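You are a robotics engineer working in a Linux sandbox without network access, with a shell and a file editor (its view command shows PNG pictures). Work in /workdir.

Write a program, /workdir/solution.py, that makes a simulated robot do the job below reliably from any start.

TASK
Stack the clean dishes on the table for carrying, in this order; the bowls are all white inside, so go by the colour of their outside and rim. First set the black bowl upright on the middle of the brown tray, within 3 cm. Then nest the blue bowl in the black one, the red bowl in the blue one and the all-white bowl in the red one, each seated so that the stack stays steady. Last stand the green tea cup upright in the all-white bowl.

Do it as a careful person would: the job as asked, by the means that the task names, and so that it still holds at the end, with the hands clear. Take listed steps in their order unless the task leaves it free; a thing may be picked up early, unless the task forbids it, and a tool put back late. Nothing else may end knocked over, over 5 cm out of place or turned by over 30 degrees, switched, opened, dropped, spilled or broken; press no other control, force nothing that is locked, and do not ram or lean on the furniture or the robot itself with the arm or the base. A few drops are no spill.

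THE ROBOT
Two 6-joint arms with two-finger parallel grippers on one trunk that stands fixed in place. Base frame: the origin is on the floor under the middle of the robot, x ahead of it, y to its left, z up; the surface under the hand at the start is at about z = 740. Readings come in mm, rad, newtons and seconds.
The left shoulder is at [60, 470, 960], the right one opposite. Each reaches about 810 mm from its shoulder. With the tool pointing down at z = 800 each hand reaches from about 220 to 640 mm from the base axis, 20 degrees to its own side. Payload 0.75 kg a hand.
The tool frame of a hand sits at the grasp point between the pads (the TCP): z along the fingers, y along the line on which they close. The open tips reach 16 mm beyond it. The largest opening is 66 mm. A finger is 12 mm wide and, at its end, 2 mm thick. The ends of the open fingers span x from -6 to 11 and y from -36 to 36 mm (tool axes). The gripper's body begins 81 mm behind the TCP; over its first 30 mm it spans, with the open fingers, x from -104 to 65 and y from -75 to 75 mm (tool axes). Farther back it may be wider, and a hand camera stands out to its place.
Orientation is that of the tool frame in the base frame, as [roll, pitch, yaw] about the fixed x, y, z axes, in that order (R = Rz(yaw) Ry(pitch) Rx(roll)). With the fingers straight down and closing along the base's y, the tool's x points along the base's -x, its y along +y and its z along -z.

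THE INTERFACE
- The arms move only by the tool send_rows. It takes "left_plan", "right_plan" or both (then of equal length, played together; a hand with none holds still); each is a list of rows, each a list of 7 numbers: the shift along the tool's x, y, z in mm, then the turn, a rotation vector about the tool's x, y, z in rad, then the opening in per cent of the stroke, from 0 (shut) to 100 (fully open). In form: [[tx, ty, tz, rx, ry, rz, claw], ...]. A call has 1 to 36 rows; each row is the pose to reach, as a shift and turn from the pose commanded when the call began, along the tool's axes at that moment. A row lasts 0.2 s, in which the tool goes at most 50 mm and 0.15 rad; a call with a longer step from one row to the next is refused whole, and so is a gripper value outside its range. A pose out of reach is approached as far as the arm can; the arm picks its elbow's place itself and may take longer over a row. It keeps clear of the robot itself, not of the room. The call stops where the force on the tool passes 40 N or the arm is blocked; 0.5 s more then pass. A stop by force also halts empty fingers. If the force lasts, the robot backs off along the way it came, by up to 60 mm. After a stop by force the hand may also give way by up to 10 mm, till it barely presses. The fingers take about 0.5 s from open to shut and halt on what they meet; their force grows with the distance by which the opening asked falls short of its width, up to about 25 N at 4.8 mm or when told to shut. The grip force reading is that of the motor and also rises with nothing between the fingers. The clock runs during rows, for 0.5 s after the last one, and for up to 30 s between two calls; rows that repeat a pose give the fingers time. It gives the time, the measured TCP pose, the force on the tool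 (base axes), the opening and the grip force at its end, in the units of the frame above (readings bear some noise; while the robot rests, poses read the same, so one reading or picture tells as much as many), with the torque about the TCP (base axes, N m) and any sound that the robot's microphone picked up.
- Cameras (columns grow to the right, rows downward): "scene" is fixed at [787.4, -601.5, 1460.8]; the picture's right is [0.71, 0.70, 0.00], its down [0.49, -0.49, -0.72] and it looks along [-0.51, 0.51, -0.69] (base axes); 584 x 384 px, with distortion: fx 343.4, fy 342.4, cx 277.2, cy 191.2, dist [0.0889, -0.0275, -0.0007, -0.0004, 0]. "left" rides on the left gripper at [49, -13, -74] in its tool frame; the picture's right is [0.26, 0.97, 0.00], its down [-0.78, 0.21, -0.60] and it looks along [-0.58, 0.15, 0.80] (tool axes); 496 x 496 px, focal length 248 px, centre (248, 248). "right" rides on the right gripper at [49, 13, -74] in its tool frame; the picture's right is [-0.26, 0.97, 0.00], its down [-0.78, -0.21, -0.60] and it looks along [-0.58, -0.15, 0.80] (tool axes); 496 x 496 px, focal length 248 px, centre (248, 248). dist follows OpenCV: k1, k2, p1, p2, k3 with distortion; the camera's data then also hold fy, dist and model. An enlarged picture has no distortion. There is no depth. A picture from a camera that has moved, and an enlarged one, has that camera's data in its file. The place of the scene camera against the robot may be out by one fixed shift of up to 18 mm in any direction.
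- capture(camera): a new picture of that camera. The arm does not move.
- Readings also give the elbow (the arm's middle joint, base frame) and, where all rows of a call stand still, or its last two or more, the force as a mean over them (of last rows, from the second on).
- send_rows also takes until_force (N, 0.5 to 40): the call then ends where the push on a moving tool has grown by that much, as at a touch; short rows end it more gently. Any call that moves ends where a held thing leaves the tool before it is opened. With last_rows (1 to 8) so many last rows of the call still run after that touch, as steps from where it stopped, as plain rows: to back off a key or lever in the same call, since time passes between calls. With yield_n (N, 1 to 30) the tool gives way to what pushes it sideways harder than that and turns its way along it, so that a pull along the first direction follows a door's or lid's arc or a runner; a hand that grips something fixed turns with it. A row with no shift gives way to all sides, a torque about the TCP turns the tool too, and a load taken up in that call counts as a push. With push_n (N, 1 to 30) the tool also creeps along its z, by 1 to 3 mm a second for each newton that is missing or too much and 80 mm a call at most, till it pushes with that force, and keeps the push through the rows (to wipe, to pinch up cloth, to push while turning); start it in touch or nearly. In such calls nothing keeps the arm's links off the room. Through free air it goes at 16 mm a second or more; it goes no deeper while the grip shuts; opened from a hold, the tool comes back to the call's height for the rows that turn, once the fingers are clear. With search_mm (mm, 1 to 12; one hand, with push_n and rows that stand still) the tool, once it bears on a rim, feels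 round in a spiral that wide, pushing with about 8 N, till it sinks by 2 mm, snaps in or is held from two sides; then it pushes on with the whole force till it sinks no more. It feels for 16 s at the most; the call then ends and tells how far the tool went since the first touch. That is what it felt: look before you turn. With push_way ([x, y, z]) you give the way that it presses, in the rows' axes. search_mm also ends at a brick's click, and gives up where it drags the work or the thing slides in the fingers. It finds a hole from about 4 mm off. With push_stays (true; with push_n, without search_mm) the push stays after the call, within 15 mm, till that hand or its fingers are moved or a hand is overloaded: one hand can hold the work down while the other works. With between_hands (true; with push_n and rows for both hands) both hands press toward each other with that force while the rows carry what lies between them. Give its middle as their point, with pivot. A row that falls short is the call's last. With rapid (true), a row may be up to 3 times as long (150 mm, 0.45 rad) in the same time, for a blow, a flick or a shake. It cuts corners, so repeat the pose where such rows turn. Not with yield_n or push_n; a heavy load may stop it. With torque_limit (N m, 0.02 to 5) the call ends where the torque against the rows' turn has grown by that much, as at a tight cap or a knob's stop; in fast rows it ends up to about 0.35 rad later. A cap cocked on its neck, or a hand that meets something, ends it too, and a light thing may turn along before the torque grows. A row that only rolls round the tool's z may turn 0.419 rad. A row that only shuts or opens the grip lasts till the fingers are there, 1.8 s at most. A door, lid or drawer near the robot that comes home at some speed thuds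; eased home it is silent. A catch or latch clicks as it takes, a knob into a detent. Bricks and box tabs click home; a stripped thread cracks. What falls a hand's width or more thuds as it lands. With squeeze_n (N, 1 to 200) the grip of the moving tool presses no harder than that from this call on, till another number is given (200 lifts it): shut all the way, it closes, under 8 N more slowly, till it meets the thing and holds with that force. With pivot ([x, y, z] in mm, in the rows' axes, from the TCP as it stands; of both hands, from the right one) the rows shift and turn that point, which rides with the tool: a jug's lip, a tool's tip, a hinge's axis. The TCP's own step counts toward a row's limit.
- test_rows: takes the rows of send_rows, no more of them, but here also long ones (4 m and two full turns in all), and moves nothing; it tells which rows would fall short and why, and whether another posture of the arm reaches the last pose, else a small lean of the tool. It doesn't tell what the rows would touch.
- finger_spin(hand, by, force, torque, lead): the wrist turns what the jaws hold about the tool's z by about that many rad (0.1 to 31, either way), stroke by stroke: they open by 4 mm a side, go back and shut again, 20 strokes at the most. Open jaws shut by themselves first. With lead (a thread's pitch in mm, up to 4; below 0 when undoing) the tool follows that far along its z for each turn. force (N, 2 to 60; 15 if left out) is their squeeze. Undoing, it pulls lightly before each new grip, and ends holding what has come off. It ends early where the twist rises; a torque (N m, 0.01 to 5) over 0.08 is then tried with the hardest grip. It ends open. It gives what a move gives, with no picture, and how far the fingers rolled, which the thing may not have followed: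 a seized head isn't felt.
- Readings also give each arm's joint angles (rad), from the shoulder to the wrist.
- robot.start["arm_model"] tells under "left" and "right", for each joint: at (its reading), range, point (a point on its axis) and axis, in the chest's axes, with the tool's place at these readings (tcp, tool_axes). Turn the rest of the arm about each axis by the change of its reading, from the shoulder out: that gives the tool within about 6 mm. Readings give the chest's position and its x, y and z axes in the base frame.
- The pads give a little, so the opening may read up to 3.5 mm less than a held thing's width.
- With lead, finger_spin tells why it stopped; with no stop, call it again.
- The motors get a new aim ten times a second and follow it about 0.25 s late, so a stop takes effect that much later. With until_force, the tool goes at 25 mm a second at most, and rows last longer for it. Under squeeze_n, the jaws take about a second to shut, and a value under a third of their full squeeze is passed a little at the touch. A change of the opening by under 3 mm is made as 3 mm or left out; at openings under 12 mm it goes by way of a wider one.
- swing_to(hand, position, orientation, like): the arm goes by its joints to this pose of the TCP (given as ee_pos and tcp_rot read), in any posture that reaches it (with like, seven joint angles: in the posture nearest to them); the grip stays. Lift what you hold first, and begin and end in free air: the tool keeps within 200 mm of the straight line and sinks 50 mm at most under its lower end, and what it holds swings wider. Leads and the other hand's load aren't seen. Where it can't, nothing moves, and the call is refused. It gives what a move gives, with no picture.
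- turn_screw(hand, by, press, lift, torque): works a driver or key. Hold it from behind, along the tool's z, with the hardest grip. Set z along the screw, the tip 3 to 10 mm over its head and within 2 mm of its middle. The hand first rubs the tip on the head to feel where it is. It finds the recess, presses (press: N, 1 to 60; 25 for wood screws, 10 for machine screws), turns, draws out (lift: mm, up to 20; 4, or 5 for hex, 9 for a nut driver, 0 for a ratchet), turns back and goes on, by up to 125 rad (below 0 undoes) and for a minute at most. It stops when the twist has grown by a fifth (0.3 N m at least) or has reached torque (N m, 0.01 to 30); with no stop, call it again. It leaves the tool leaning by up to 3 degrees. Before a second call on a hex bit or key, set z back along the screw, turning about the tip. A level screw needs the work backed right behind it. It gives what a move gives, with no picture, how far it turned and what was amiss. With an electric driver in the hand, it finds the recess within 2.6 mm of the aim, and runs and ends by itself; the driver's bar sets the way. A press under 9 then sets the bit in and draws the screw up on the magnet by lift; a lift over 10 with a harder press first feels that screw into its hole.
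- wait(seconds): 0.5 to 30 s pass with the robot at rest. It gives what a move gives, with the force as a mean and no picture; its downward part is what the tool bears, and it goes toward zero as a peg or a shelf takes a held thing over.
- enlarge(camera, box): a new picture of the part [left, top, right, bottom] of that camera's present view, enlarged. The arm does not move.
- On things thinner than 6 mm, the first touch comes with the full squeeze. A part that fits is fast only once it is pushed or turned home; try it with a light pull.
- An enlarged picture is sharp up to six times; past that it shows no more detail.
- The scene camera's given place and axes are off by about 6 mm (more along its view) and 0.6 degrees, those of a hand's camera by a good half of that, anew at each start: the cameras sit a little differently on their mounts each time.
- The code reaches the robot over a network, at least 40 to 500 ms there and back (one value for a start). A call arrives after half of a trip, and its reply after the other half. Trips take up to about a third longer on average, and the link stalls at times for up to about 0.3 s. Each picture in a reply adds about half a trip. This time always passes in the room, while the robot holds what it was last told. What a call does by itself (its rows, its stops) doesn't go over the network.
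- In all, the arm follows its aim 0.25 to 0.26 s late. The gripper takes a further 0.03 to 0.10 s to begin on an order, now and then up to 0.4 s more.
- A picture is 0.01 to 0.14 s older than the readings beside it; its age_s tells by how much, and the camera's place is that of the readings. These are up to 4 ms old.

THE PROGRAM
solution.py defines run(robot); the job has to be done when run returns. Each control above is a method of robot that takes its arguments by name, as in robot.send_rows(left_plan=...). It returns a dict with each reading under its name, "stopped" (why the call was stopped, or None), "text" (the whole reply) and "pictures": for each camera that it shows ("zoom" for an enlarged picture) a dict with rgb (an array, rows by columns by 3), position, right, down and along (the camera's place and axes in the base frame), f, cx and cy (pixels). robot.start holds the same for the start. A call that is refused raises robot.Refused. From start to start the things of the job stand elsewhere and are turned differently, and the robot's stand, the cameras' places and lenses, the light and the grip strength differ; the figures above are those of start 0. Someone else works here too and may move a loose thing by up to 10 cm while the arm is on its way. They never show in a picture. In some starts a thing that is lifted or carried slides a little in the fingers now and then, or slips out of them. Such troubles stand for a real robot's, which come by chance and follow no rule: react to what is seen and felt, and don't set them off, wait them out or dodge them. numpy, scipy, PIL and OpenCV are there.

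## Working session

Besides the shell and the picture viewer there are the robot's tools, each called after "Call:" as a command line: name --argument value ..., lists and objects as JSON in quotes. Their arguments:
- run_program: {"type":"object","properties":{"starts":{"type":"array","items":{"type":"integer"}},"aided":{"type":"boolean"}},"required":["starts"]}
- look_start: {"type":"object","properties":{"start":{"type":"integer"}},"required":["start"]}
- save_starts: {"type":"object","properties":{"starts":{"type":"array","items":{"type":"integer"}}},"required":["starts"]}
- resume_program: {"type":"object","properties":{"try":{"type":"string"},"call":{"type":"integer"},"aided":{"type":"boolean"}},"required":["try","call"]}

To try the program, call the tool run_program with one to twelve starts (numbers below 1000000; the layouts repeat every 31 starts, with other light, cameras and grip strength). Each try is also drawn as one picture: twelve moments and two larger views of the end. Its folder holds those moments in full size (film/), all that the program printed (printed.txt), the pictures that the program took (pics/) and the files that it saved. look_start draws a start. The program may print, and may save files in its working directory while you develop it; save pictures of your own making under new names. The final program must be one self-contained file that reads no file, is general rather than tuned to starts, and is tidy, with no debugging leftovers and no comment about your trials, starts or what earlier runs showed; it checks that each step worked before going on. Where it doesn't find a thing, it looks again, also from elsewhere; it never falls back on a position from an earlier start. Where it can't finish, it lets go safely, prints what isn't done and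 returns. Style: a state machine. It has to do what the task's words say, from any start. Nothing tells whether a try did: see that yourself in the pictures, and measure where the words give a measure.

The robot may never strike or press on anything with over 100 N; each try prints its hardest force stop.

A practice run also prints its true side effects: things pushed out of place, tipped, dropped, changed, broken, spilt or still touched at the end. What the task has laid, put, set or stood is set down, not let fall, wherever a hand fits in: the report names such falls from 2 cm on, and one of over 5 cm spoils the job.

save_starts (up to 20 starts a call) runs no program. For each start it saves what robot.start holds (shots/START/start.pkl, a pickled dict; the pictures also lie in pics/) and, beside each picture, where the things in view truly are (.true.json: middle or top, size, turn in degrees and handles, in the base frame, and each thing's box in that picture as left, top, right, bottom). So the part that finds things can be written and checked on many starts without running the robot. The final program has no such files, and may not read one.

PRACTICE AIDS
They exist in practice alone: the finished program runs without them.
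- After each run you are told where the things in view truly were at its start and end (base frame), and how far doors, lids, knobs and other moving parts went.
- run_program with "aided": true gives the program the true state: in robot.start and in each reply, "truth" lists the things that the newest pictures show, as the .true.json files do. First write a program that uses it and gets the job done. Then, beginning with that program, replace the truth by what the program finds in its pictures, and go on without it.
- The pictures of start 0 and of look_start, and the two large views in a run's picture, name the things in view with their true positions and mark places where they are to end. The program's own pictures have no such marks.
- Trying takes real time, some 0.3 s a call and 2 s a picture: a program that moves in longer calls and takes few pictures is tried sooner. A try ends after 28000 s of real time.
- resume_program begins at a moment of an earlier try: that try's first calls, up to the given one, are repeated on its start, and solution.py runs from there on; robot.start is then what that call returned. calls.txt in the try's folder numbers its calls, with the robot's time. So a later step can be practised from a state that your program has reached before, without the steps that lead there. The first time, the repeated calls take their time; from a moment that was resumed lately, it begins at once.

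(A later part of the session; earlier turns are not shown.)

```bash
cd /workdir && sed -n 960,1400p solution.py
```

```text
                break
        self.send([self.slack_command()] * 2, self.opening)

    def view(self, picture):
        """A picture of this hand's camera, from where the camera truly sits on the hand."""
        place = HAND_CAMERA * [1, self.mirror, 1] + (0 if self.camera_offset is None else self.camera_offset)
        camera = self.pose @ Pose(place, self.camera_axes)
        right, down, along = camera.rot.T
        return View(dict(picture, position=camera.pos, right=right, down=down, along=along))

    def look(self):
        """A new picture; open fingers in it show where the camera sits, if that isn't known yet."""
        view = super().look()
        if self.camera_offset is None and self.gap > FULL_OPENING - 1:
            self.camera_offset = camera_offset(view, self.pose, self.mirror)
            if self.camera_offset is not None:
                view.pos = view.pos + self.pose.rot @ self.camera_offset
        return view


def eased(rows):
    """Shares of a way of so many rows at full speed, with a soft start and end."""
    count = int(np.ceil(rows)) + 3
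    speed = np.minimum(np.minimum(np.arange(1, count + 1), np.arange(count, 0, -1)), 4)
    return np.cumsum(speed) / speed.sum()


def blend(a, b, share):
    return Pose(a.pos + share * (b.pos - a.pos), turn(share * turn_vector(b.rot @ a.rot.T)) @ a.rot)


def path_between(a, b, step, angle):
    count = max(1, int(np.ceil(max(length(b.pos - a.pos) / step, rotation_between(a, b) / angle))))
    return [blend(a, b, k / count) for k in range(1, count + 1)]


# ---------------------------------------------------------------- gripping

TIP = np.array([4.5, 0.0, 16.0])      # between the fingertips, in the tool frame
PINCH = np.array([4.5, 0.0, 9.0])     # the middle of where they press
NESTED_BITE = 8.5                     # on a bowl that sits in another
CLASP_BITE = 49.0                     # from the lying cup's rim to where the fingers fit round it
PITCHES = sorted(np.arange(-6, 8) * 0.15, key=abs)
STANDOFF = 130.0                      # how far back from a grip the hand first looks
CARRY_ROOM = 35.0                     # between a carried dish and what it passes
AWKWARD = 8.0                         # the cost from which on a plan is better avoided
ARM_ROOM = 30.0                       # between the two arms
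WATCH_ROOM = 45.0                     # between the working arm and the watching one
FREE_HEIGHT = 915.0                   # of an empty hand, above all that stands on the table
PARK = np.array([110.0, 210.0, 1010.0])
DECK_FRONT, DECK_TOP = 175.0, 835.0   # the deck on which the arms stand

# From where a hand watches the stack: elevation, swerve from its own shoulder's side, and distance.
WATCH_VIEWS = ((0.72, 0.0, 360), (0.9, 0.0, 360), (0.72, 0.0, 420), (0.72, 0.45, 360), (1.1, 0.0, 360),
               (0.9, -0.35, 360), (0.65, 0.3, 440))

# Balls (x, y, z, radius in the tool frame) that cover the half-open fingers and the gripper.
HAND_BALLS = np.array(
    [[4.5, s * y, z, r] for s in (-1, 1) for y, z, r in ((17, 13, 6), (19, -4, 10), (23, -28, 15), (28, -55, 21))]
    + [[x, y, -96, 15] for x in (-25, 25) for y in (-62, -30, 0, 30, 62)]
    + [[x, y, -96, 15] for x in (-91, -60, 52) for y in (-22, 22)] + [[49, 0, -74, 22], [0, 0, -165, 50]], float)


@dataclass(frozen=True)
class Grip:
    """A pinch of a rim: where round the dish, which way the hand faces, its pitch about the closing line, how deep."""
    azimuth: float
    facing: int
    pitch: float
    bite: float

    def pose(self, dish, rim, back=0.0):
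        """The tool's pose on that rim, or so far back from it along the fingers."""
        out = heading(self.azimuth)
        down = -out * np.sin(dish.lean) - UP * np.cos(dish.lean)
        closing = self.facing * (UP * np.sin(dish.lean) - out * np.cos(dish.lean))
        rot = turn(closing * self.pitch) @ np.c_[np.cross(closing, down), closing, down]
        half = (self.bite - 4 * abs(np.sin(self.pitch))) / 2
        tip = out * 0.975 * (dish.inner + dish.outer) / 2 + half * (down + rot[:, 2] / np.cos(self.pitch))
        return Pose(rim.centre, turn_onto(UP, rim.normal)) @ Pose(tip - rot @ (TIP + back * UP), rot)


class Clasp(Grip):
    """A grip across the lying cup where it is narrow enough; its azimuth is counted from the cup's top."""

    def pose(self, dish, rim, back=0.0):
        side = turn(self.azimuth * rim.normal) @ unit(np.cross(UP, rim.normal))
        down, closing = np.cross(side, rim.normal), self.facing * side
        rot = turn(closing * self.pitch) @ np.c_[np.cross(closing, down), closing, down]
        return Pose(rim.centre - self.bite * rim.normal - rot @ (TIP + (back - 9) * UP), rot)


def held_rim(view, dish, held, tool):
    """The rim, in the tool's frame, of a dish that was last held so; it may have swung about the closing line."""
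    best = None
    for angle in (0.0, 0.3, -0.3, 0.6, -0.6, 0.9, -0.9, 1.2, -1.2):
        swing = turn([0, angle, 0])
        guess = held.through(tool @ Pose(PINCH - swing @ PINCH, swing))
        rim = follow_rim(view, dish, guess, 20, 0.35 if angle else 0.22)
        if rim is not None and (best is None or rim.seen > best.seen + 0.08):
            best = rim
        if best is not None and best.seen > 0.35:
            break
    return best and best.through(tool.inverse())


def fingers_down(point, ahead):
    """The pose at this point with the fingers straight down and the camera looking ahead."""
    return Pose(point, np.c_[-ahead, np.cross(UP, ahead), -UP])


def park_posture(arm):
    """Over the robot's own deck, out of the cameras' way."""
    point = PARK * [1, arm.mirror, 1]
    return arm.posture(fingers_down(point, heading(azimuth_of(point - arm.shoulder))))


def circling_postures(arm, point, sides):
    """Postures in which this hand's camera sees a point, from those of so many sides that it can reach."""
    azimuths = azimuth_of(arm.shoulder - point) + (np.arange(sides) - (sides - 1) / 2) * 2 * np.pi / sides
    postures = []
    for out in map(heading, azimuths):
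        ways = (arm.posture(fingers_down(at_height(point + distance * out, FREE_HEIGHT + 30), -out))
                for distance in (170, 110))
        postures += [joints for joints in ways if joints is not None][:1]
    return postures


def watch_postures(arm, point):
    """Postures, the best first, in which this hand's camera sees a point ahead of its open fingers."""
    between_fingers = turn_onto(unit(np.array([-0.24, 0.11 * arm.mirror, 0.96])), UP)
    postures = []
    for elevation, swerve, farthest in WATCH_VIEWS:
        back = heading(azimuth_of(arm.shoulder - point) - arm.mirror * swerve)
        sight = -back * np.cos(elevation) - UP * np.sin(elevation)
        across = unit(np.cross(UP, sight))
        rot = np.c_[np.cross(across, sight), across, sight] @ between_fingers
        ways = (arm.posture(Pose(point - distance * sight - rot @ (HAND_CAMERA * [1, arm.mirror, 1]), rot))
                for distance in (farthest, farthest - 40, farthest - 75))
        postures += [joints for joints in ways if joints is not None][:1]
    return postures


def lift_height(rim):
    """How far a dish is first raised; one that lies tilted needs more to come free."""
    return 22 + 50 * np.sin(rim.tilt) * (rim.tilt > LEVEL)


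def clearance(pose, obstacles):
    """The least room between the hand at this pose and the obstacles, the table or the robot's deck."""
    balls = HAND_BALLS[:, :3] @ pose.rot.T + pose.pos
    sides = [(balls[:, 0] - DECK_FRONT, balls[:, 2] - DECK_TOP), (0 * balls[:, 0], balls[:, 2] - TABLE_Z - 6)]
    sides += [(np.linalg.norm((balls - o.top)[:, :2], axis=1) - o.radius, balls[:, 2] - o.top[2]) for o in obstacles]
    beside, above = np.moveaxis(np.array(sides), 1, 0)
    room = np.where((beside > 0) & (above > 0), np.hypot(beside, above), np.maximum(beside, above))
    return float(np.min(room - HAND_BALLS[:, 3]))


def crowding(grip, dish, rim, obstacles):
    """How cramped the hand is on its way to that grip; infinite where it doesn't fit."""
    others = [o for o in obstacles if not o.bears(rim)]
    room = min(clearance(grip.pose(dish, rim, back), others) for back in (0, 30, 60, STANDOFF))
    return max(0.0, 32 - room) / 8 if room > 6 else np.inf


def rim_cost(grip, dish, rim, obstacles):
    """Crowding, and the risk of things that no camera has shown: they can only stand beyond the dish."""
    unseen = max(0.0, np.cos(grip.azimuth)) * np.clip((rim.centre[0] - 380) / 100, 0, 2)
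    return unseen + crowding(grip, dish, rim, obstacles)


def strain(arm, poses):
    """How awkward it is for the arm to pass these poses; infinite where it can't."""
    postures = []
    for pose in poses:
        joints = arm.posture(pose)
        if joints is None or (postures and np.abs(joints - postures[-1]).max() > 1.5):
            return np.inf
        postures.append(joints)
    _, shoulder, elbow, forearm, wrist, roll = np.transpose(postures)
    excess = [6 * (1.0 - elbow), 3 * (elbow - 2.3), 3 * (0.7 - wrist), 8 * (shoulder - 0.95),
              2 * (np.abs(roll) - 2.4), np.abs(forearm) - 0.7]
    return float(np.maximum(excess, 0).sum(0).mean())


def cheapest(grip, azimuths, cost):
    """The grip at that one of the azimuths where it costs least, and its cost."""
    grips = (replace(grip, azimuth=azimuth) for azimuth in azimuths)
    return min(((grip, cost(grip)) for grip in grips), key=lambda pair: pair[1])


def leave_cost(arm, grip, dish, target, obstacles):
    cost = 0.8 * abs(grip.azimuth - azimuth_of(arm.shoulder - target.centre)) + rim_cost(grip, dish, target, obstacles)
    if cost == np.inf:
        return cost
    poses = [grip.pose(dish, rim) for rim in (target, hovering(dish, target, obstacles))]
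    lean_to_watcher = -poses[0].rot[:, 2] @ heading(azimuth_of(arm.other.shoulder - target.centre))
    return cost + 4 * max(lean_to_watcher, 0) + 1.5 * strain(arm, poses)


def easiest_leave(arm, grip, dish, target, obstacles):
    """That grip, turned round the dish so that it is left at target most easily, and the cost of this."""
    azimuths = azimuth_of(arm.shoulder - target.centre) + np.radians(np.arange(-75, 76, 25))
    return cheapest(grip, azimuths, lambda grip: leave_cost(arm, grip, dish, target, obstacles))


def take_cost(arm, grip, dish, source, obstacles, tried):
    repeats = sum(g.facing == grip.facing and abs(wrapped(g.azimuth - grip.azimuth)) < 0.3 for g in tried)
    low_side = heading(grip.azimuth) @ source.normal + np.sin(source.tilt)
    cost = (0.15 * abs(grip.azimuth - azimuth_of(arm.shoulder - source.centre)) + 0.7 * repeats + 3 * low_side
            + rim_cost(grip, dish, source, obstacles))
    if cost == np.inf:
        return cost
    pose = grip.pose(dish, source)
    return cost + strain(arm, [grip.pose(dish, source, STANDOFF), pose, pose.shifted(lift_height(source) * UP)])


def easiest_take(arm, grip, dish, source, obstacles, tried):
    """That grip, turned round the dish so that it is taken most easily; grips that were tried count as harder."""
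    azimuths = azimuth_of(arm.shoulder - source.centre) + np.radians(np.arange(-150, 181, 30))
    return cheapest(grip, azimuths, lambda grip: take_cost(arm, grip, dish, source, obstacles, tried))


@dataclass
class Plan:
    arm: Arm
    take: Grip
    leave: Grip
    cost: float

    @property
    def clasps(self):
        return isinstance(self.take, Clasp)

    def has_room(self, dish, source, target):
        """Whether the way leads past the other arm, when that is parked."""
        return self.arm.room(self.way(dish, source, target), park_posture(self.arm.other), loaded=True) > ARM_ROOM

    def way(self, dish, source, target):
        """Postures that the arm passes from here on, roughly."""
        poses = [] if self.arm.holds else [self.take.pose(dish, source, back) for back in (STANDOFF, 0)]
        poses += [self.leave.pose(dish, target.shifted(height * UP)) for height in (100, 0)]
        stops = [self.arm.joints] + [self.arm.posture_near(pose) for pose in poses]
        return np.vstack([np.linspace(a, b, 7) for a, b in zip(stops, stops[1:])])


def best_plan(arms, dish, source, target, obstacles, tried=()):
    """The easiest way for an arm to take the dish at source and leave it at target; else None."""
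    nested = not dish.is_cup and any(o.bears(source) for o in obstacles)
    best = None
    for pitch, arm, side in product(PITCHES, arms, (1, -1)):
        if best is not None and best.cost < 4 * abs(pitch):
            break
        grip = Grip(0.0, side * arm.mirror, pitch, NESTED_BITE if nested else dish.bite)
        leave, leaving = easiest_leave(arm, grip, dish, target, obstacles)
        if leaving == np.inf:
            continue
        take, taking = easiest_take(arm, grip, dish, source, obstacles, tried)
        plan = Plan(arm, take, leave, taking + leaving + 4 * abs(pitch) + 2 * max(-pitch - 0.3, 0))
        if plan.cost < (np.inf if best is None else best.cost - 0.05) and plan.has_room(dish, source, target):
            best = plan
    return best


def easiest_clasp(arm, grip, rim, obstacles):
    """That clasp, rolled round the lying cup so that the hand gets there most easily, and the cost of this."""
    def cost(grip):
        poses = [grip.pose(CUP, rim, STANDOFF), grip.pose(CUP, rim), grip.pose(CUP, rim.shifted(70 * UP))]
        return 3 * abs(grip.azimuth) + crowding(grip, CUP, rim, obstacles) + strain(arm, poses)

    return cheapest(grip, (0.0, 0.2, -0.2, 0.4, -0.4, 0.55, -0.55), cost)


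def turning_plan(arms, source, spots, seat, obstacles):
    """A plan to clasp the lying cup and lay it where its rim is easily taken, and that place; else None."""
    grips = [(arm, *easiest_clasp(arm, Clasp(0.0, facing, pitch, CLASP_BITE), source, obstacles))
             for pitch, arm, facing in product(PITCHES, arms, (1, -1))]
    grips = sorted((grip for grip in grips if grip[2] < np.inf), key=lambda grip: grip[2] + 2 * abs(grip[1].pitch))[:8]
    for swerve, spot in product((1.05, -1.05), spots):
        taker = min(arms, key=lambda arm: apart(arm.shoulder, spot.centre))
        azimuth = azimuth_of(taker.shoulder - spot.centre) - taker.mirror * swerve
        target = cup_on_side(at_height(spot.centre, TABLE_Z + CUP.outer), azimuth)
        for arm, take, taking in grips:
            leave, leaving = easiest_clasp(arm, take, target, obstacles)
            plan = Plan(arm, take, leave, taking + leaving)
            if leaving < 6 and plan.has_room(CUP, source, target):
                onward = best_plan([taker], CUP, target, seat, obstacles)
                if onward is not None and onward.cost < AWKWARD - 1:
                    return plan, target
                break
    return None


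def carry_height(dish, point, obstacles):
    """The height of the rim at which a dish safely passes over this point."""
    tops = [o.top[2] - max(0.0, apart(o.top, point) - o.radius - dish.outer - CARRY_ROOM) for o in obstacles]
    return max(tops + [TABLE_Z + TRAY_HEIGHT - 8]) + CARRY_ROOM + dish.height


def hovering(dish, rim, obstacles):
    """That rim, brought to the height at which the dish passes there."""
    return Rim(at_height(rim.centre, carry_height(dish, rim.centre, obstacles)), rim.normal)


def carry_path(arm, dish, held, target, joints, obstacles):
    """Poses that take a held dish, no higher than need be, to where it is over its target in that posture.

    A dish that is upright is kept so.  One that was taken lying turns on the way, and needs more room to turn upright.
    """
    start, end = arm.forward(arm.joints)[0], arm.forward(joints)[0]
    swing = (joints[0] - arm.joints[0]) * arm.axes[0]
    lying = held.through(arm.pose).tilt > 2 * LEVEL
    rows = max(length(end.pos - start.pos) / 22, np.abs(joints - arm.joints).max() / 0.08)
    shares = np.r_[0, eased(rows)]
    way = [arm.forward(arm.joints + share * (joints - arm.joints))[0] @ start.inverse() @ arm.pose for share in shares]
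    rims = [held.through(pose) for pose in way]
    obstacles = [o for o in obstacles if o.is_neared([rim.centre for rim in rims], dish.outer + 20)]
    poses, height = [arm.pose], 0.0
    for share, pose, rim in zip(shares, way, rims):
        height = max(height, carry_height(dish, rim.centre, obstacles))
        if lying:
            level = Rim(at_height(rim.centre, height + (-35 if target.on_edge else 40) * np.sin(rim.tilt)), rim.normal)
        else:
            level = Rim(at_height(rim.centre, height), turn((share - 1) * swing) @ target.normal)
        steps = (32, 0.1) if share else (12, 0.05)
        poses += path_between(poses[-1], arm.drawn_in(rim.onto(level) @ pose), *steps)
    return poses[1:]


def free_spots(dish, near, tray, homes, obstacles):
    """Rims for this dish, the nearest first, at free places on the table: amid those where dishes have stood."""
    places = list(homes) + [place for a, b in combinations(homes, 2) for place in np.linspace(a, b, 5)[1:-1]]
    spots = []
    for place in sorted(places, key=lambda place: apart(place, near)):
        beside = np.abs((place - tray.centre) @ turn(tray.yaw * UP))[:2] - TRAY_HALF
        room = min([length(np.maximum(beside, 0)) + 15] + [apart(o.top, place) - o.radius for o in obstacles])
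        if room > dish.outer + 28:
            spots.append(Rim(at_height(place, TABLE_Z + dish.height), UP))
    return spots


# ---------------------------------------------------------------- the job

MOST_SETBACKS = 26
OFF_MIDDLE = (18.0, 20.0, 21.0, 22.0, 23.0, 24.0)      # how far from the tray's middle so many dishes may stand
OFF_LEVEL = 0.09                                       # how much the top one may lean (rad)
SEARCH_SPOTS = [np.array([x, y, 800.0]) for x in (540, 330) for y in (110, -110, 330, -330)]


class Job:
    """The state machine.  Each state is a method that gives the next state, or None at the end."""

    def __init__(self, robot):
        self.robot = robot
        self.scene = SceneCamera(robot)
        self.arms = []
        self.arms += [Arm(robot, name, self.arms) for name in ("left", "right")]
        self.tray = None
        self.cans = []
        self.homes = {}          # where each dish was first seen on the table
        self.loose = {}          # rims of the dishes that aren't stacked, as last seen or lost
        self.stack = []          # rims of the stacked dishes, from the bottom up
        self.fallen = set()      # dishes that left the fingers and haven't been set down since
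        self.doubtful = []       # sightings of a fallen dish that wait to be borne out
        self.shaken = False      # whether something went wrong since the stack was last seen in order
        self.rebuilding = False  # whether the stack is being taken down, to be built anew
        self.dish = ORDER[0]     # the dish that is being dealt with
        self.tried = []          # grips that were chosen for the present dish
        self.retries = 0         # of bringing the dish with the present grip
        self.setbacks = 0
        self.failure = None      # why the job was given up
        self.plan = None
        self.source = None       # the dish's rim as the working hand saw it before lifting it
        self.held = None         # that rim in the working hand's tool frame
        self.target = None       # where the working hand is to bring that rim
        self.watcher = None      # the camera that watches the setting down, if any
        self.goal = None         # the target as that camera sees it
        self.vantage = 0         # which of its postures a watching hand tries first

    def run(self):
        state = self.survey
        while state is not None:
            try:
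                state = state()
            except (Stopped, self.robot.Refused) as trouble:
                state = self.setback(f"a move was stopped ({trouble})", self.recover)

    # ------------------------------------------------------------ what the states share

    @property
    def due(self):
        """The dish whose turn it is."""
        return ORDER[len(self.stack)]

    @property
    def top(self):
        """The dish on top of the stack."""
        return ORDER[len(self.stack) - 1]

    @property
    def arm(self):
        return self.plan.arm

    @property
    def nesting(self):
        return self.watcher in self.arms

    def setback(self, reason, then, weight=1):
        """The state to go on with after something went wrong; too many setbacks lead step by step to the end."""
        self.setbacks += weight
        if self.setbacks <= MOST_SETBACKS:
            return then
        if self.failure is None:
            self.failure, self.setbacks = reason, MOST_SETBACKS + 1
        return (self.lay_aside, self.let_go, self.report)[min(self.setbacks - MOST_SETBACKS - 1, 2)]

    def doubt(self, reason):
        """A setback over the target; a watching hand is to find the stack anew from elsewhere."""
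        self.vantage += 1
        return self.setback(reason, self.recover, 2)

    def obstacles(self):
        """All that is known to stand on the table, but for the present dish."""
        others = {dish: rim for dish, rim in self.loose.items() if dish != self.dish} | dict(zip(ORDER, self.stack))
        return self.cans + [Obstacle(rim.centre + dish.outer * np.sin(rim.tilt) * UP, dish.outer)
                            for dish, rim in others.items()]

    def seat(self):
        """Where the present dish's rim belongs."""
        if self.stack:
            return self.stack[-1].shifted(self.dish.seat * UP)
        return Rim(at_height(self.tray.centre, TABLE_Z + TRAY_FLOOR + self.dish.height), UP)

    def spots_near(self, point):
        return free_spots(self.dish, point, self.tray, list(self.homes.values()), self.obstacles())

    def in_hand(self):
        """The held dish's rim, as the working hand has it."""
        return self.held.through(self.arm.pose)

    def push(self, rim):
```

```bash
cd /workdir && sed -n 1400,1860p solution.py
```

```text
    def push(self, rim):
        """Count the present dish as stacked."""
        self.loose.pop(self.dish, None)
        self.stack.append(rim)
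        self.shaken = False

    def pop(self):
        """Count the stack's top dish as loose again."""
        top = self.top
        self.loose[top] = self.stack.pop()
        self.rebuilding &= bool(self.stack)

    def take_up_next(self):
        """Turn to the dish that is due, or first to one that has come to lie in its way."""
        later = [dish for dish in ORDER[len(self.stack) + 1:] if self.tray and dish in self.loose]
        in_way = [dish for dish in later if apart(self.loose[dish].centre, self.seat().centre) < 80 + dish.outer]
        dish = in_way[-1] if in_way else self.due
        if dish != self.dish:
            self.dish, self.tried, self.vantage = dish, [], 0

    def shift_stack(self, point):
        self.stack = [Rim(at_height(point, rim.centre[2]), UP) for rim in self.stack]

    def park(self, *arms):
        """Park these arms, first the one that has the most room for it."""
        for arm in sorted(arms, key=lambda arm: -arm.room(np.linspace(arm.joints, park_posture(arm), 8)[1:])):
            arm.swing(park_posture(arm), FULL_OPENING)

    def draw_back(self):
        """Take the empty hand back along its fingers, and up."""
        arm = self.arm
        arm.move(arm.drawn_in(arm.pose @ Pose(-30 * UP, np.eye(3))), step=6)
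        arm.move(arm.drawn_in(arm.pose.shifted(max(50, FREE_HEIGHT + 10 - arm.pose.pos[2]) * UP)), FULL_OPENING)

    def renew_tray(self):
        """Look for the tray in the scene camera's last picture; gives how far it has moved."""
        known, found = self.tray, self.scene.find_tray()
        if found is None or (known is not None and apart(found.centre, known.centre) < 6):
            return np.zeros(3)
        self.tray = found
        return found.centre - (known or found).centre

    def stack_fault(self):
        """What the scene camera's last picture shows to be wrong with the stack, if anything."""
        known = self.stack[-1]
        view = self.scene.zoom(known.centre, 160)
        rim = find_rim(view, self.top, known, 110, 40)
        if rim is None:
            hidden = self.fallen or any(apart(other.centre, known.centre) < 130 for other in self.loose.values())
            return f"the {self.top.name} has been upset" if self.shaken and not hidden else None
        unsure = max(0.8 - rim.seen, 0) / 4        # glare on a rim falsifies its tilt
        if rim.tilt > OFF_LEVEL + unsure or abs(rim.centre[2] - known.centre[2]) > 20:
            return f"the {self.top.name} isn't seated"
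        self.shaken = False
        self.shift_stack(view.onto(rim.centre, known.centre[2]))
        self.rebuilding |= apart(self.stack[0].centre, self.tray.centre) > OFF_MIDDLE[len(self.stack)]
        return "the stack is off the tray's middle" if self.rebuilding else None

    def viewpoints(self):
        """Bring the cameras to one view after another; gives each camera and the point at which it looks.

        Once there is a doubtful sighting, the hands look at that.
        """
        likely = [at_height(self.loose[self.dish].centre, 800)] if self.dish in self.loose else []
        if likely and self.stack and apart(likely[0], self.stack[-1].centre) < 200:
            likely.insert(0, self.seat().centre)
        for spot in likely + SEARCH_SPOTS:
            if not self.doubtful:
                yield self.scene, spot
        likely = [rim.centre for rim in self.doubtful[:1]] or likely
        for spot, sides in [(spot, 7) for spot in likely] + [(spot, 3) for spot in SEARCH_SPOTS]:
            for arm in sorted(self.arms, key=lambda arm: apart(arm.shoulder, spot))[:1 + (sides > 3)]:
                for joints in circling_postures(arm, spot, sides):
                    if arm.room(np.linspace(arm.joints, joints, 7)) > ARM_ROOM:
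                        arm.swing(joints, FULL_OPENING)
                        yield arm, spot
                self.park(arm)

    def adopt(self, plan, target, watcher):
        self.plan, self.target, self.watcher, self.retries = plan, target, watcher, 0
        self.tried.append(plan.take)
        self.goal = None if self.nesting else target
        if watcher is None:
            return self.setback(f"the {self.dish.name} can't go straight to its place", self.reach)
        return self.watch if self.nesting else self.reach

    def find_stack(self, postures):
        """The stack's top rim, as the watching hand sees it from one of these postures; else None."""
        known = self.stack[-1]
        for _ in postures:
            self.watcher.swing(postures[self.vantage % len(postures)], FULL_OPENING)
            for rough in chain(rims_near(self.watcher.look(), self.top, known, 140, 0.1, 0.5, 45), [known]):
                rim = find_rim(self.watcher.zoom(rough.centre, 100), self.top, rough, 40, 40, 0.1, 0.6)
                if rim is not None:
                    return rim
            self.vantage += 1
        return None

    def approach(self, pose):
        """Move the hand to a pose by the dish.  How tilted a standing dish seems shows how the hand truly leans."""
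        way, known = pose.pos - self.arm.pose.pos, self.loose[self.dish]
        correction = (turn_onto(self.source.normal, known.normal) @ way - way) * (known.tilt < LEVEL)
        self.source = self.source.shifted(correction)
        self.arm.move(pose.shifted(correction), self.dish.opening)

    def feel_dish(self, then):
        """Renew the dish's place in the hand from the hand's own camera; gives the state to go on with."""
        if not self.arm.holds:
            raise Stopped("the dish has left the fingers")
        self.held = held_rim(self.arm.look(), self.dish, self.held, self.arm.pose) or self.held
        pitch = np.arctan2(self.held.normal[0], -self.held.normal[2])
        if self.plan.clasps or abs(pitch - self.plan.leave.pitch) < 0.35:
            return then
        self.plan = replace(self.plan, leave=replace(self.plan.leave, pitch=pitch))
        return self.setback(f"the {self.dish.name} has swung in the fingers", self.lay_aside)

    def sight(self, reach):
        """Renew the target from how the watching camera sees the held dish; tells whether it does."""
        if self.watcher is None:
            return False
        expected = self.in_hand().through(self.target.onto(self.goal))
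        view = self.watcher.zoom(expected.centre, self.dish.outer + reach + 10)
        rim = carried_rim(view, self.dish, expected, reach)
        if rim is None:
            return False
        if self.watcher is self.scene:
            # From so far off, the size of a half-hidden rim tells its height less well than the arm does.
            rim = Rim(view.onto(rim.centre, expected.centre[2]), rim.normal)
        self.target = self.goal.through(rim.onto(self.in_hand()))
        return True

    # ------------------------------------------------------------ finding and choosing

    def survey(self):
        """Find the tray and the loose dishes with the scene camera, and see that the stack is in order."""
        self.park(*self.arms)
        self.scene.look()
        found = self.scene.level(self.scene.find_dishes(ORDER[len(self.stack):]))
        self.loose.update(found)
        self.homes = {dish: rim.centre for dish, rim in found.items()} | self.homes
        self.renew_tray()
        fault = self.stack and self.stack_fault()
        if fault:
            self.pop()
            return self.setback(fault, self.survey)
        if len(self.stack) == len(ORDER):
            return self.report
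        self.take_up_next()
        if CUP in found or CUP not in self.loose:
            self.cans = green_cans(self.scene.whole, found.get(CUP))
        return self.choose if self.tray and self.dish in found else self.search

    def search(self):
        """Look closely for a dish that may have fallen: round where it last was, then all over the table."""
        found = None
        for eye, spot in self.viewpoints():
            eye.look()
            self.tray = self.tray or eye.find_tray()
            if found is None:
                rims = lying_rims(eye.zoom(spot, 175), self.dish, spot, 140)
                borne_out = (a for a, b in product(rims, self.doubtful) if angle_between(a.normal, b.normal) < 0.2)
                found = rims[0] if len(rims) == 1 else next(borne_out, None)
                self.doubtful += rims
            if found is not None and self.tray is not None:
                self.loose[self.dish] = found
                self.park(*self.arms)
                return self.choose
        self.doubtful = []
        return self.setback(f"the {self.dish.name if self.tray else 'tray'} isn't to be seen", self.survey, 14)

    def choose(self):
        """Choose the hand and its grips.

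        A dish goes to a free place first if it can't go straight to its seat, or while the bowl below it is unseen.
        """
        dish, source, seat, obstacles = self.dish, self.loose[self.dish], self.seat(), self.obstacles()
        self.doubtful = []
        straight = dish == self.due and not self.rebuilding
        above, aside, tilt = source.offset_from(seat)
        near_enough = 8 if self.stack else min(12 + 3 * len(self.tried), OFF_MIDDLE[0])
        if straight and dish not in self.fallen and abs(above) < 12 and tilt < 0.07 and length(aside) < near_enough:
            self.push(Rim(source.centre, UP))
            return self.survey
        on_stack = self.stack and length(aside) < 60
        straight &= not (self.stack and (on_stack or self.shaken))
        plan = best_plan(self.arms, dish, source, seat, obstacles, self.tried) if straight else None
        if dish.is_cup and source.tilt > 0.9 and not on_stack and (plan is None or plan.cost > AWKWARD):
            turning = turning_plan(self.arms, source, self.spots_near(source.centre), seat, obstacles)
            if turning is not None:
                return self.adopt(*turning, None)
        if plan is not None:
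            return self.adopt(plan, seat, plan.arm.other if self.stack else self.scene)
        for spot in self.spots_near(source.centre):
            if best_plan(self.arms, dish, spot, seat, obstacles) is not None:
                plan = best_plan(self.arms, dish, source, spot, obstacles, self.tried)
                if plan is not None:
                    return self.adopt(plan, spot, None)
        return self.setback(f"no hand can carry the {dish.name}", self.survey, 9)

    def watch(self):
        """Let the other hand find the stack's top rim: before the dish is taken, unless something is in the way."""
        source, known = self.loose[self.dish], self.stack[-1]
        way = self.plan.way(self.dish, source, self.target)
        postures = [joints for joints in watch_postures(self.watcher, known.centre + 15 * UP)
                    if self.arm.room(way, joints, loaded=True) > WATCH_ROOM]
        if not self.arm.holds and (not postures or apart(source.centre, known.centre) < 135):
            return self.reach
        rim = self.find_stack(postures)
        if rim is None:
            self.pop()
            return self.setback("the stack isn't to be seen", self.lay_aside, 3)
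        if apart(rim.centre, known.centre) > 45:
            self.shift_stack(rim.centre)
        self.goal = rim.shifted(self.dish.seat * rim.normal)
        self.target = Rim(at_height(rim.centre, self.seat().centre[2]), UP)
        return self.carry if self.arm.holds else self.reach

    # ------------------------------------------------------------ taking

    def reach(self):
        """Bring the hand before the dish and find the dish with the hand's camera."""
        expected = self.loose[self.dish]
        standoff = self.plan.take.pose(self.dish, expected, STANDOFF)
        short = max(FREE_HEIGHT - standoff.pos[2], 0)
        self.arm.swing(self.arm.posture_near(standoff.shifted(short * UP)), FULL_OPENING)
        if short > 30:
            self.arm.move(standoff)
        self.source = follow_rim(self.arm.look(), self.dish, expected, 45, 0.45)
        if self.source is None:
            if expected.tilt > LEVEL:
                self.doubtful = lying_rims(self.arm.whole, self.dish, expected.centre, 100) or [expected]
            return self.setback(f"the {self.dish.name} isn't where it was seen", self.recover)
        if angle_between(self.source.normal, expected.normal) > 0.25:
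            self.loose[self.dish] = self.source
            self.draw_back()
            self.park(*self.arms)
            return self.setback(f"the {self.dish.name} doesn't lie as it seemed to", self.choose)
        return self.clasp if self.plan.clasps else self.reconsider

    def reconsider(self):
        """Choose another grip if the planned one strains the arm, where its own camera has found the dish."""
        def strain_of(plan):
            return strain(self.arm, [plan.take.pose(self.dish, self.source)]) if plan else np.inf

        if strain_of(self.plan) > 4:
            by = (self.source.centre - self.loose[self.dish].centre) * [1, 1, 0]
            obstacles = [Obstacle(o.top + by, o.radius) for o in self.obstacles()]
            plan = best_plan([self.arm], self.dish, self.source, self.target, obstacles, self.tried[:-1])
            if strain_of(plan) < strain_of(self.plan) - 0.5:
                self.plan = plan
                self.draw_back()
                return self.setback(f"the {self.dish.name} is farther off than it seemed", self.reach)
        return self.straddle

    def clasp(self):
        """Lower the wide open fingers round the lying cup, which rolls into the middle between them."""
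        arm, grip = self.arm, self.plan.take
        for back in (50, 50, 24, 0, 0):
            arm.move(grip.pose(CUP, self.source, back), step=6, free=back > 30)
            self.source = follow_rim(arm.look(), CUP, self.source, 15, 0.3) or self.source
        return self.pinch

    def straddle(self):
        """Bring the fingers to both sides of the rim, looking again after each move; back out if they tip the dish."""
        arm, dish, grip = self.arm, self.dish, self.plan.take
        back = clear = 30 / np.cos(grip.pitch)
        for attempt in range(8):
            self.approach(grip.pose(dish, self.source, back))
            rim = follow_rim(arm.look(), dish, self.source, 15, 0.33 if back else 0.25)
            if rim is None:
                break
            if not back and angle_between(rim.normal, self.source.normal) > 0.07:
                back = clear
                continue
            self.source = rim if back else Rim(rim.centre, self.source.normal)
            along, across, deeper = (arm.pose.inverse() @ grip.pose(dish, rim)).pos
            miss = max(abs(along) / 4, abs(across) / 3, abs(deeper + 0.3) / dish.leeway)
            if not back and miss < 1 + attempt / 4:
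                return self.pinch
            if np.hypot(along, across) < 10:
                back = 0
        return self.setback(f"the fingers don't get round the {dish.name}'s rim", self.recover)

    def pinch(self):
        self.held = self.source.through(self.arm.pose.inverse())
        self.arm.set_fingers(0)
        if self.arm.gap > 56 if self.plan.clasps else 2.5 < self.arm.gap < (12 if self.dish.is_cup else 8):
            return self.lift
        self.arm.set_fingers(FULL_OPENING if self.plan.clasps else self.dish.opening)
        return self.setback(f"the fingers missed the {self.dish.name}", self.recover)

    def lift(self):
        """Lift the dish a little and see that it comes along."""
        height = 30 if self.plan.clasps else lift_height(self.loose[self.dish])
        self.arm.move(self.arm.drawn_in(self.arm.pose.shifted(height * UP)), step=8)
        if self.watcher is self.scene:
            self.target = self.goal.shifted((self.source.centre - self.loose[self.dish].centre) * [1, 1, 0])
        return self.feel_dish(self.carry)

    # ------------------------------------------------------------ bringing

    def carry(self):
        """Carry the dish to above its target."""
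        arm, dish, obstacles = self.arm, self.dish, self.obstacles()
        over = hovering(dish, self.target if self.plan.clasps else Rim(self.target.centre, UP), obstacles)
        joints = arm.posture_near(self.plan.leave.pose(dish, over))
        if not self.plan.clasps:
            swing = azimuth_of(over.centre - arm.shoulder) - azimuth_of(self.source.centre - arm.shoulder)
            upright = self.source.normal if self.loose[dish].tilt < LEVEL else UP
            self.target = Rim(self.target.centre, turn(swing * UP) @ upright)
        arm.glide(carry_path(arm, dish, self.held, self.target, joints, obstacles))
        return self.feel_dish(self.lay_down if self.plan.clasps else self.aim)

    def lay_down(self):
        """Bring the clasped cup to just above the table."""
        self.arm.move(self.in_hand().onto(self.target.shifted(22 * UP)) @ self.arm.pose, step=8)
        return self.let_go

    def aim(self):
        """See that the tray or the stack still is where it was, and how the dish stands to it."""
        if self.watcher is self.scene:
            self.scene.look()
            moved = self.renew_tray()
            self.goal, self.target = self.goal.shifted(moved), self.target.shifted(moved)
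            self.sight(70)
        elif self.nesting:
            if self.goal is None:
                return self.step_aside
            rim = self.goal.shifted(-self.dish.seat * self.goal.normal)
            if not still_there(self.watcher.zoom(rim.centre, 100), self.top, rim):
                return self.doubt("the stack isn't where it was seen")
            if not self.sight(60):
                return self.doubt(f"the {self.dish.name} isn't to be seen over the stack")
        return self.lower

    def step_aside(self):
        """Take the dish out of the way, so that the other hand can see the stack."""
        self.arm.move(self.arm.pose.shifted([30, 125 * self.arm.mirror, 10]))
        return self.watch

    def lower(self):
        """Lower the dish to just above its target, in line with it."""
        clear = hovering(self.dish, self.target, self.obstacles()).centre[2] - self.target.centre[2]
        for attempt in range(7):
            above, aside, tilt = self.in_hand().offset_from(self.target)
            leeway = 1 + max(attempt - 2, 0) / 3
            if above < 17 and length(aside) < 3.5 * leeway and tilt < 0.05 * leeway:
                return self.set_down
            height = clear if length(aside) > 35 else 28 if length(aside) > 8 or above > 45 else 12
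            self.arm.move(self.in_hand().onto(self.target.shifted(height * self.target.normal)) @ self.arm.pose, step=8)
            if not self.arm.holds:
                raise Stopped("the dish has left the fingers")
            self.sight(25)
        return self.doubt(f"the {self.dish.name} doesn't come in line")

    def set_down(self):
        """Let the dish sink till it rests, and see where it stands."""
        above = self.in_hand().offset_from(self.target)[0]
        beyond = 30 if not self.nesting else 6 if self.dish.is_cup else 0
        self.arm.sink(max(above + beyond, 1))
        if self.nesting:
            self.sight(20)
            if self.in_hand().offset_from(self.target)[0] > 10:
                return self.doubt(f"the {self.dish.name} doesn't sink into the bowl")
        else:
            self.target = Rim(at_height(self.target.centre, self.in_hand().centre[2]), self.target.normal)
            if self.sight(25) and apart(self.in_hand().centre, self.target.centre) > 10:
                return self.setback(f"the {self.dish.name} is off the tray's middle", self.lower)
        return self.release

    def release(self):
        self.loose[self.dish] = self.in_hand()
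        self.fallen.discard(self.dish)
        self.arm.set_fingers(min(self.arm.gap + 17, FULL_OPENING))
        self.draw_back()
        self.park(self.arm)
        if self.failure:
            return self.finish
        return self.check if self.nesting else self.survey

    def check(self):
        """See that the dish sits level and deep in the bowl below it; else it is to be taken again."""
        dish = self.dish
        rim = find_rim(self.watcher.zoom(self.goal.centre, 115), dish, self.goal, 50, 50)
        if rim is not None:
            above, aside, tilt = rim.offset_from(self.goal)
            if -11 < above < (5 if dish.is_cup else 10) and length(aside) < 14 and tilt < 0.11:
                self.push(self.seat().shifted(above * UP))
                return self.survey
        return self.setback(f"the {dish.name} isn't seated", self.survey)

    # ------------------------------------------------------------ going wrong, and ending

    def recover(self):
        """Rise clear.  A dish that is still held gets one more try before it is laid aside; else it is sought anew."""
        if self.plan is None:
            return self.survey
        self.shaken = True
        if self.arm.holds:
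            self.retries += 1
            self.arm.move(self.arm.drawn_in(self.arm.pose.shifted(30 * UP)), step=8)
            if self.nesting:
                self.goal = None
                self.park(self.watcher)
            return self.feel_dish(self.carry if self.retries < 2 else self.lay_aside)
        if self.arm.opening == 0:
            self.fallen.add(self.dish)
            self.loose[self.dish] = Rim(at_height(self.in_hand().centre, TABLE_Z + self.dish.height), UP)
        if self.arm.pose.pos[2] < FREE_HEIGHT + 25:
            self.draw_back()
        return self.survey

    def lay_aside(self):
        """Carry a held dish that can't be stacked now to a free place on the table."""
        if self.plan is None or not self.arm.holds:
            return self.finish if self.failure else self.survey
        if self.plan.clasps:
            return self.carry
        self.park(self.arm.other)
        for spot in self.spots_near(self.in_hand().centre)[max(self.retries - 2, 0):]:
            leave, cost = easiest_leave(self.arm, self.plan.leave, self.dish, spot, self.obstacles())
            if cost < np.inf:
                self.plan, self.target, self.watcher = replace(self.plan, leave=leave), spot, None
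                return self.carry
        return self.let_go

    def let_go(self):
        """Set down on the spot what is still held."""
        if self.plan is None or not self.arm.holds:
            return self.finish if self.failure else self.survey
        self.watcher, rim = None, self.in_hand()
        beneath = [o for o in self.obstacles() if o.is_neared([rim.centre], self.dish.outer + 20)]
        free_way = rim.centre[2] - carry_height(self.dish, rim.centre, beneath) + CARRY_ROOM - 10
        if free_way > 0:
            self.arm.move(self.arm.pose.shifted(-free_way * UP), step=8)
        self.arm.sink(150)
        return self.release

    def finish(self):
        self.park(*self.arms)
        return self.report

    def report(self):
        missing = ORDER[len(self.stack):]
        if missing:
            print(f"Not done, as {self.failure}: " + ", ".join(dish.name for dish in missing) + " not stacked.")
        else:
            print("Done: the four bowls are nested on the tray and the cup stands in the top one.")
        return None


def run(robot):
    Job(robot).run()
```

```bash
cd /workdir && cp solution.py dev/final_v12.py && md5sum solution.py
```

```text
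917354a8ffe73d19719e18dae3cc2e53  solution.py
```

Call:
run_program --starts '[1012,1013,1014,1015,1016,1017,1018,1019,1020,1021,1022,1023]' --aided false

```text
start 1012: the program ran to its end; ended at 329 s after 239 calls; force stops 0; side effects: none; picture: runs/052_start1012/film.png
truly, at the start (base frame, mm): rice bowl middle [319.0, 333.0, 771.0], turned 92.0 degrees; guest room tray middle [371.0, 85.0, 750.0], turned -86.0 degrees; rice bowl middle [284.0, -173.0, 771.0], turned -152.0 degrees; rice bowl middle [559.0, 333.0, 771.0], turned 147.0 degrees; rice bowl middle [518.0, -189.0, 771.0], turned 92.0 degrees; tea cup middle [572.0, 95.0, 778.0], turned -88.0 degrees
truly, at the end (base frame, mm): rice bowl middle [367.0, 86.0, 775.0], turned 110.0 degrees; guest room tray middle [371.0, 84.0, 750.0], turned -86.0 degrees; rice bowl middle [367.0, 86.0, 788.0], turned 146.0 degrees; rice bowl middle [367.0, 86.0, 801.0], turned 74.0 degrees; rice bowl middle [367.0, 86.0, 823.0], turned 91.0 degrees; tea cup middle [367.0, 85.0, 841.0], turned -164.0 degrees
Done: the four bowls are nested on the tray and the cup stands in the top one.

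start 1013: the program ran to its end; ended at 302 s after 218 calls; force stops 0; side effects: none; picture: runs/052_start1013/film.png
truly, at the start (base frame, mm): rice bowl middle [363.0, 301.0, 771.0], turned 176.0 degrees; guest room tray middle [407.0, 0.0, 750.0], turned -90.0 degrees; rice bowl middle [362.0, -282.0, 771.0], turned 177.0 degrees; rice bowl middle [530.0, 253.0, 771.0], turned -22.0 degrees; rice bowl middle [520.0, -274.0, 771.0], turned -160.0 degrees; tea cup middle [570.0, 0.0, 778.0], turned 167.0 degrees
truly, at the end (base frame, mm): rice bowl middle [409.0, 0.0, 775.0], turned 71.0 degrees; guest room tray middle [407.0, 0.0, 750.0], turned -90.0 degrees; rice bowl middle [409.0, 0.0, 788.0], turned -109.0 degrees; rice bowl middle [409.0, 0.0, 801.0], turned -73.0 degrees; rice bowl middle [409.0, 0.0, 815.0], turned -109.0 degrees; tea cup middle [408.0, 2.0, 833.0], turned -149.0 degrees
Done: the four bowls are nested on the tray and the cup stands in the top one.

start 1014: the program ran to its end; ended at 293 s after 205 calls; force stops 0; side effects: none; picture: runs/052_start1014/film.png
truly, at the start (base frame, mm): rice bowl middle [344.0, 250.0, 771.0], turned -163.0 degrees; guest room tray middle [350.0, -11.0, 750.0], turned -90.0 degrees; rice bowl middle [343.0, -313.0, 771.0], turned 11.0 degrees; rice bowl middle [548.0, 145.0, 771.0], turned 93.0 degrees; rice bowl middle [540.0, -209.0, 771.0], turned -11.0 degrees; tea cup middle [574.0, -52.0, 778.0], turned 142.0 degrees; drink can middle [670.0, 150.0, 801.0], turned -60.0 degrees; desk bell middle [750.0, -271.0, 771.0], turned -90.0 degrees
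truly, at the end (base frame, mm): rice bowl middle [349.0, -13.0, 775.0], turned 106.0 degrees; guest room tray middle [350.0, -11.0, 750.0], turned -90.0 degrees; rice bowl middle [349.0, -13.0, 794.0], turned 97.0 degrees; rice bowl middle [350.0, -13.0, 812.0], turned 67.0 degrees; rice bowl middle [350.0, -13.0, 833.0], turned 42.0 degrees; tea cup middle [349.0, -12.0, 851.0], turned -146.0 degrees
Done: the four bowls are nested on the tray and the cup stands in the top one.

start 1015: the program ran to its end; ended at 403 s after 239 calls; force stops 0; side effects: none; picture: runs/052_start1015/film.png
truly, at the start (base frame, mm): rice bowl middle [275.0, 306.0, 771.0], turned 161.0 degrees; guest room tray middle [299.0, 50.0, 750.0], turned -90.0 degrees; rice bowl middle [296.0, -211.0, 771.0], turned 178.0 degrees; rice bowl middle [516.0, 299.0, 771.0], turned 113.0 degrees; rice bowl middle [506.0, -180.0, 771.0], turned 172.0 degrees; tea cup middle [623.0, 64.0, 778.0], turned -75.0 degrees
truly, at the end (base frame, mm): rice bowl middle [301.0, 49.0, 775.0], turned 54.0 degrees; guest room tray middle [299.0, 50.0, 750.0], turned -90.0 degrees; rice bowl middle [301.0, 49.0, 788.0], turned 126.0 degrees; rice bowl middle [301.0, 48.0, 810.0], turned 38.0 degrees; rice bowl middle [301.0, 49.0, 831.0], turned -130.0 degrees; tea cup middle [302.0, 49.0, 849.0], turned -152.0 degrees
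Done: the four bowls are nested on the tray and the cup stands in the top one.

start 1016: the program ran to its end; ended at 318 s after 235 calls; force stops 0; side effects: none; picture: runs/052_start1016/film.png
truly, at the start (base frame, mm): rice bowl middle [301.0, 361.0, 771.0], turned 49.0 degrees; guest room tray middle [344.0, 72.0, 750.0], turned -180.0 degrees; rice bowl middle [336.0, -128.0, 771.0], turned 96.0 degrees; rice bowl middle [540.0, 371.0, 771.0], turned 79.0 degrees; rice bowl middle [595.0, -109.0, 771.0], turned 68.0 degrees; tea cup middle [584.0, 154.0, 778.0], turned 132.0 degrees; drink can middle [720.0, 300.0, 801.0], turned -60.0 degrees
truly, at the end (base frame, mm): rice bowl middle [351.0, 71.0, 775.0], turned -83.0 degrees; guest room tray middle [345.0, 71.0, 750.0], turned -180.0 degrees; rice bowl middle [352.0, 71.0, 796.0], turned 155.0 degrees; rice bowl middle [352.0, 71.0, 814.0], turned -31.0 degrees; rice bowl middle [351.0, 70.0, 836.0], turned 95.0 degrees; tea cup middle [350.0, 69.0, 854.0], turned -109.0 degrees
Done: the four bowls are nested on the tray and the cup stands in the top one.

start 1017: the program ran to its end; ended at 288 s after 203 calls; force stops 0; side effects: none; picture: runs/052_start1017/film.png
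truly, at the start (base frame, mm): rice bowl middle [313.0, 231.0, 771.0], turned 78.0 degrees; guest room tray middle [295.0, -40.0, 750.0], turned 88.0 degrees; rice bowl middle [284.0, -338.0, 771.0], turned -60.0 degrees; rice bowl middle [530.0, 189.0, 771.0], turned -116.0 degrees; rice bowl middle [499.0, -210.0, 771.0], turned 81.0 degrees; tea cup middle [654.0, -105.0, 778.0], turned 114.0 degrees; drink can middle [670.0, 150.0, 801.0], turned -60.0 degrees
truly, at the end (base frame, mm): rice bowl middle [301.0, -48.0, 775.0], turned 109.0 degrees; guest room tray middle [295.0, -40.0, 750.0], turned 88.0 degrees; rice bowl middle [301.0, -48.0, 788.0], turned 73.0 degrees; rice bowl middle [301.0, -48.0, 808.0], turned -117.0 degrees; rice bowl middle [301.0, -47.0, 829.0], turned 146.0 degrees; tea cup middle [301.0, -46.0, 847.0], turned -155.0 degrees
Done: the four bowls are nested on the tray and the cup stands in the top one.

start 1018: the program ran to its end; ended at 638 s after 282 calls; force stops 0; side effects: bowl red tipped; picture: runs/052_start1018/film.png
truly, at the start (base frame, mm): rice bowl middle [324.0, 100.0, 771.0], turned 0.0 degrees; guest room tray middle [317.0, -141.0, 750.0], turned -90.0 degrees; rice bowl middle [303.0, -431.0, 771.0], turned 159.0 degrees; rice bowl middle [601.0, 108.0, 771.0], turned 0.0 degrees; rice bowl middle [565.0, -446.0, 771.0], turned 92.0 degrees; tea cup middle [673.0, -186.0, 778.0], turned 117.0 degrees; drink can middle [720.0, 0.0, 801.0], turned -60.0 degrees
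truly, at the end (base frame, mm): rice bowl middle [318.0, -143.0, 775.0], turned -80.0 degrees; guest room tray middle [317.0, -141.0, 750.0], turned -90.0 degrees; rice bowl middle [318.0, -143.0, 794.0], turned -36.0 degrees; rice bowl middle [583.0, 110.0, 778.0], turned -10.0 degrees; rice bowl middle [565.0, -446.0, 771.0], turned 92.0 degrees; tea cup middle [673.0, -186.0, 778.0], turned 117.0 degrees
Not done, as the red bowl isn't to be seen: red bowl, all-white bowl, green tea cup not stacked.

start 1019: the program ran to its end; ended at 332 s after 228 calls; force stops 0; side effects: none; picture: runs/052_start1019/film.png
truly, at the start (base frame, mm): rice bowl middle [324.0, 195.0, 771.0], turned -76.0 degrees; guest room tray middle [320.0, -52.0, 750.0], turned -98.0 degrees; rice bowl middle [334.0, -368.0, 771.0], turned 6.0 degrees; rice bowl middle [521.0, 103.0, 771.0], turned 97.0 degrees; rice bowl middle [519.0, -319.0, 771.0], turned 161.0 degrees; tea cup middle [560.0, -147.0, 778.0], turned 12.0 degrees; drink can middle [720.0, 100.0, 801.0], turned -60.0 degrees
truly, at the end (base frame, mm): rice bowl middle [327.0, -51.0, 775.0], turned -151.0 degrees; guest room tray middle [320.0, -52.0, 750.0], turned -98.0 degrees; rice bowl middle [327.0, -51.0, 788.0], turned 137.0 degrees; rice bowl middle [327.0, -51.0, 801.0], turned 65.0 degrees; rice bowl middle [328.0, -50.0, 823.0], turned -101.0 degrees; tea cup middle [328.0, -49.0, 841.0], turned 35.0 degrees
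Done: the four bowls are nested on the tray and the cup stands in the top one.

start 1020: the program ran to its end; ended at 364 s after 233 calls; force stops 0; side effects: none; picture: runs/052_start1020/film.png
truly, at the start (base frame, mm): rice bowl middle [310.0, 406.0, 771.0], turned -56.0 degrees; guest room tray middle [374.0, 150.0, 750.0], turned 11.0 degrees; rice bowl middle [380.0, -151.0, 771.0], turned 6.0 degrees; rice bowl middle [540.0, 444.0, 771.0], turned -68.0 degrees; rice bowl middle [600.0, -74.0, 771.0], turned -75.0 degrees; tea cup middle [675.0, 224.0, 778.0], turned 38.0 degrees
truly, at the end (base frame, mm): rice bowl middle [377.0, 148.0, 775.0], turned -36.0 degrees; guest room tray middle [374.0, 150.0, 750.0], turned 11.0 degrees; rice bowl middle [377.0, 148.0, 788.0], turned 0.0 degrees; rice bowl middle [377.0, 148.0, 809.0], turned -167.0 degrees; rice bowl middle [377.0, 148.0, 822.0], turned -95.0 degrees; tea cup middle [376.0, 147.0, 840.0], turned -45.0 degrees
Done: the four bowls are nested on the tray and the cup stands in the top one.

start 1021: the program ran to its end; ended at 391 s after 265 calls; force stops 0; side effects: none; picture: runs/052_start1021/film.png
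truly, at the start (base frame, mm): rice bowl middle [256.0, 313.0, 771.0], turned 3.0 degrees; guest room tray middle [393.0, 32.0, 750.0], turned -18.0 degrees; rice bowl middle [256.0, -203.0, 771.0], turned -23.0 degrees; rice bowl middle [486.0, 322.0, 771.0], turned -40.0 degrees; rice bowl middle [541.0, -243.0, 771.0], turned 7.0 degrees; tea cup middle [639.0, 117.0, 778.0], turned -164.0 degrees
truly, at the end (base frame, mm): rice bowl middle [399.0, 27.0, 775.0], turned -70.0 degrees; guest room tray middle [393.0, 32.0, 750.0], turned -18.0 degrees; rice bowl middle [399.0, 27.0, 788.0], turned -70.0 degrees; rice bowl middle [399.0, 27.0, 801.0], turned -142.0 degrees; rice bowl middle [399.0, 27.0, 815.0], turned 74.0 degrees; tea cup middle [399.0, 26.0, 833.0], turned 86.0 degrees
Done: the four bowls are nested on the tray and the cup stands in the top one.

start 1022: the program ran to its end; ended at 310 s after 203 calls; force stops 0; side effects: none; picture: runs/052_start1022/film.png
truly, at the start (base frame, mm): rice bowl middle [280.0, 196.0, 771.0], turned 108.0 degrees; guest room tray middle [327.0, -45.0, 750.0], turned -90.0 degrees; rice bowl middle [311.0, -328.0, 771.0], turned -157.0 degrees; rice bowl middle [497.0, 185.0, 771.0], turned -172.0 degrees; rice bowl middle [618.0, -324.0, 771.0], turned 171.0 degrees; tea cup middle [616.0, -82.0, 778.0], turned -167.0 degrees; drink can middle [720.0, 100.0, 801.0], turned -60.0 degrees
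truly, at the end (base frame, mm): rice bowl middle [327.0, -46.0, 775.0], turned 163.0 degrees; guest room tray middle [327.0, -45.0, 750.0], turned -90.0 degrees; rice bowl middle [327.0, -46.0, 796.0], turned -30.0 degrees; rice bowl middle [327.0, -46.0, 817.0], turned 134.0 degrees; rice bowl middle [327.0, -46.0, 839.0], turned -139.0 degrees; tea cup middle [325.0, -45.0, 857.0], turned -83.0 degrees
Done: the four bowls are nested on the tray and the cup stands in the top one.

start 1023: the program ran to its end; ended at 405 s after 270 calls; force stops 0; side effects: none; picture: runs/052_start1023/film.png
truly, at the start (base frame, mm): rice bowl middle [258.0, 183.0, 771.0], turned -6.0 degrees; guest room tray middle [336.0, -81.0, 750.0], turned -87.0 degrees; rice bowl middle [310.0, -345.0, 771.0], turned 21.0 degrees; rice bowl middle [443.0, 195.0, 771.0], turned 141.0 degrees; rice bowl middle [555.0, -348.0, 771.0], turned -180.0 degrees; tea cup middle [595.0, -159.0, 778.0], turned -111.0 degrees
truly, at the end (base frame, mm): rice bowl middle [343.0, -82.0, 775.0], turned 109.0 degrees; guest room tray middle [336.0, -82.0, 750.0], turned -87.0 degrees; rice bowl middle [343.0, -82.0, 788.0], turned 145.0 degrees; rice bowl middle [344.0, -82.0, 809.0], turned 60.0 degrees; rice bowl middle [344.0, -82.0, 831.0], turned -105.0 degrees; tea cup middle [342.0, -81.0, 849.0], turned -60.0 degrees
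Done: the four bowls are nested on the tray and the cup stands in the top one.
```

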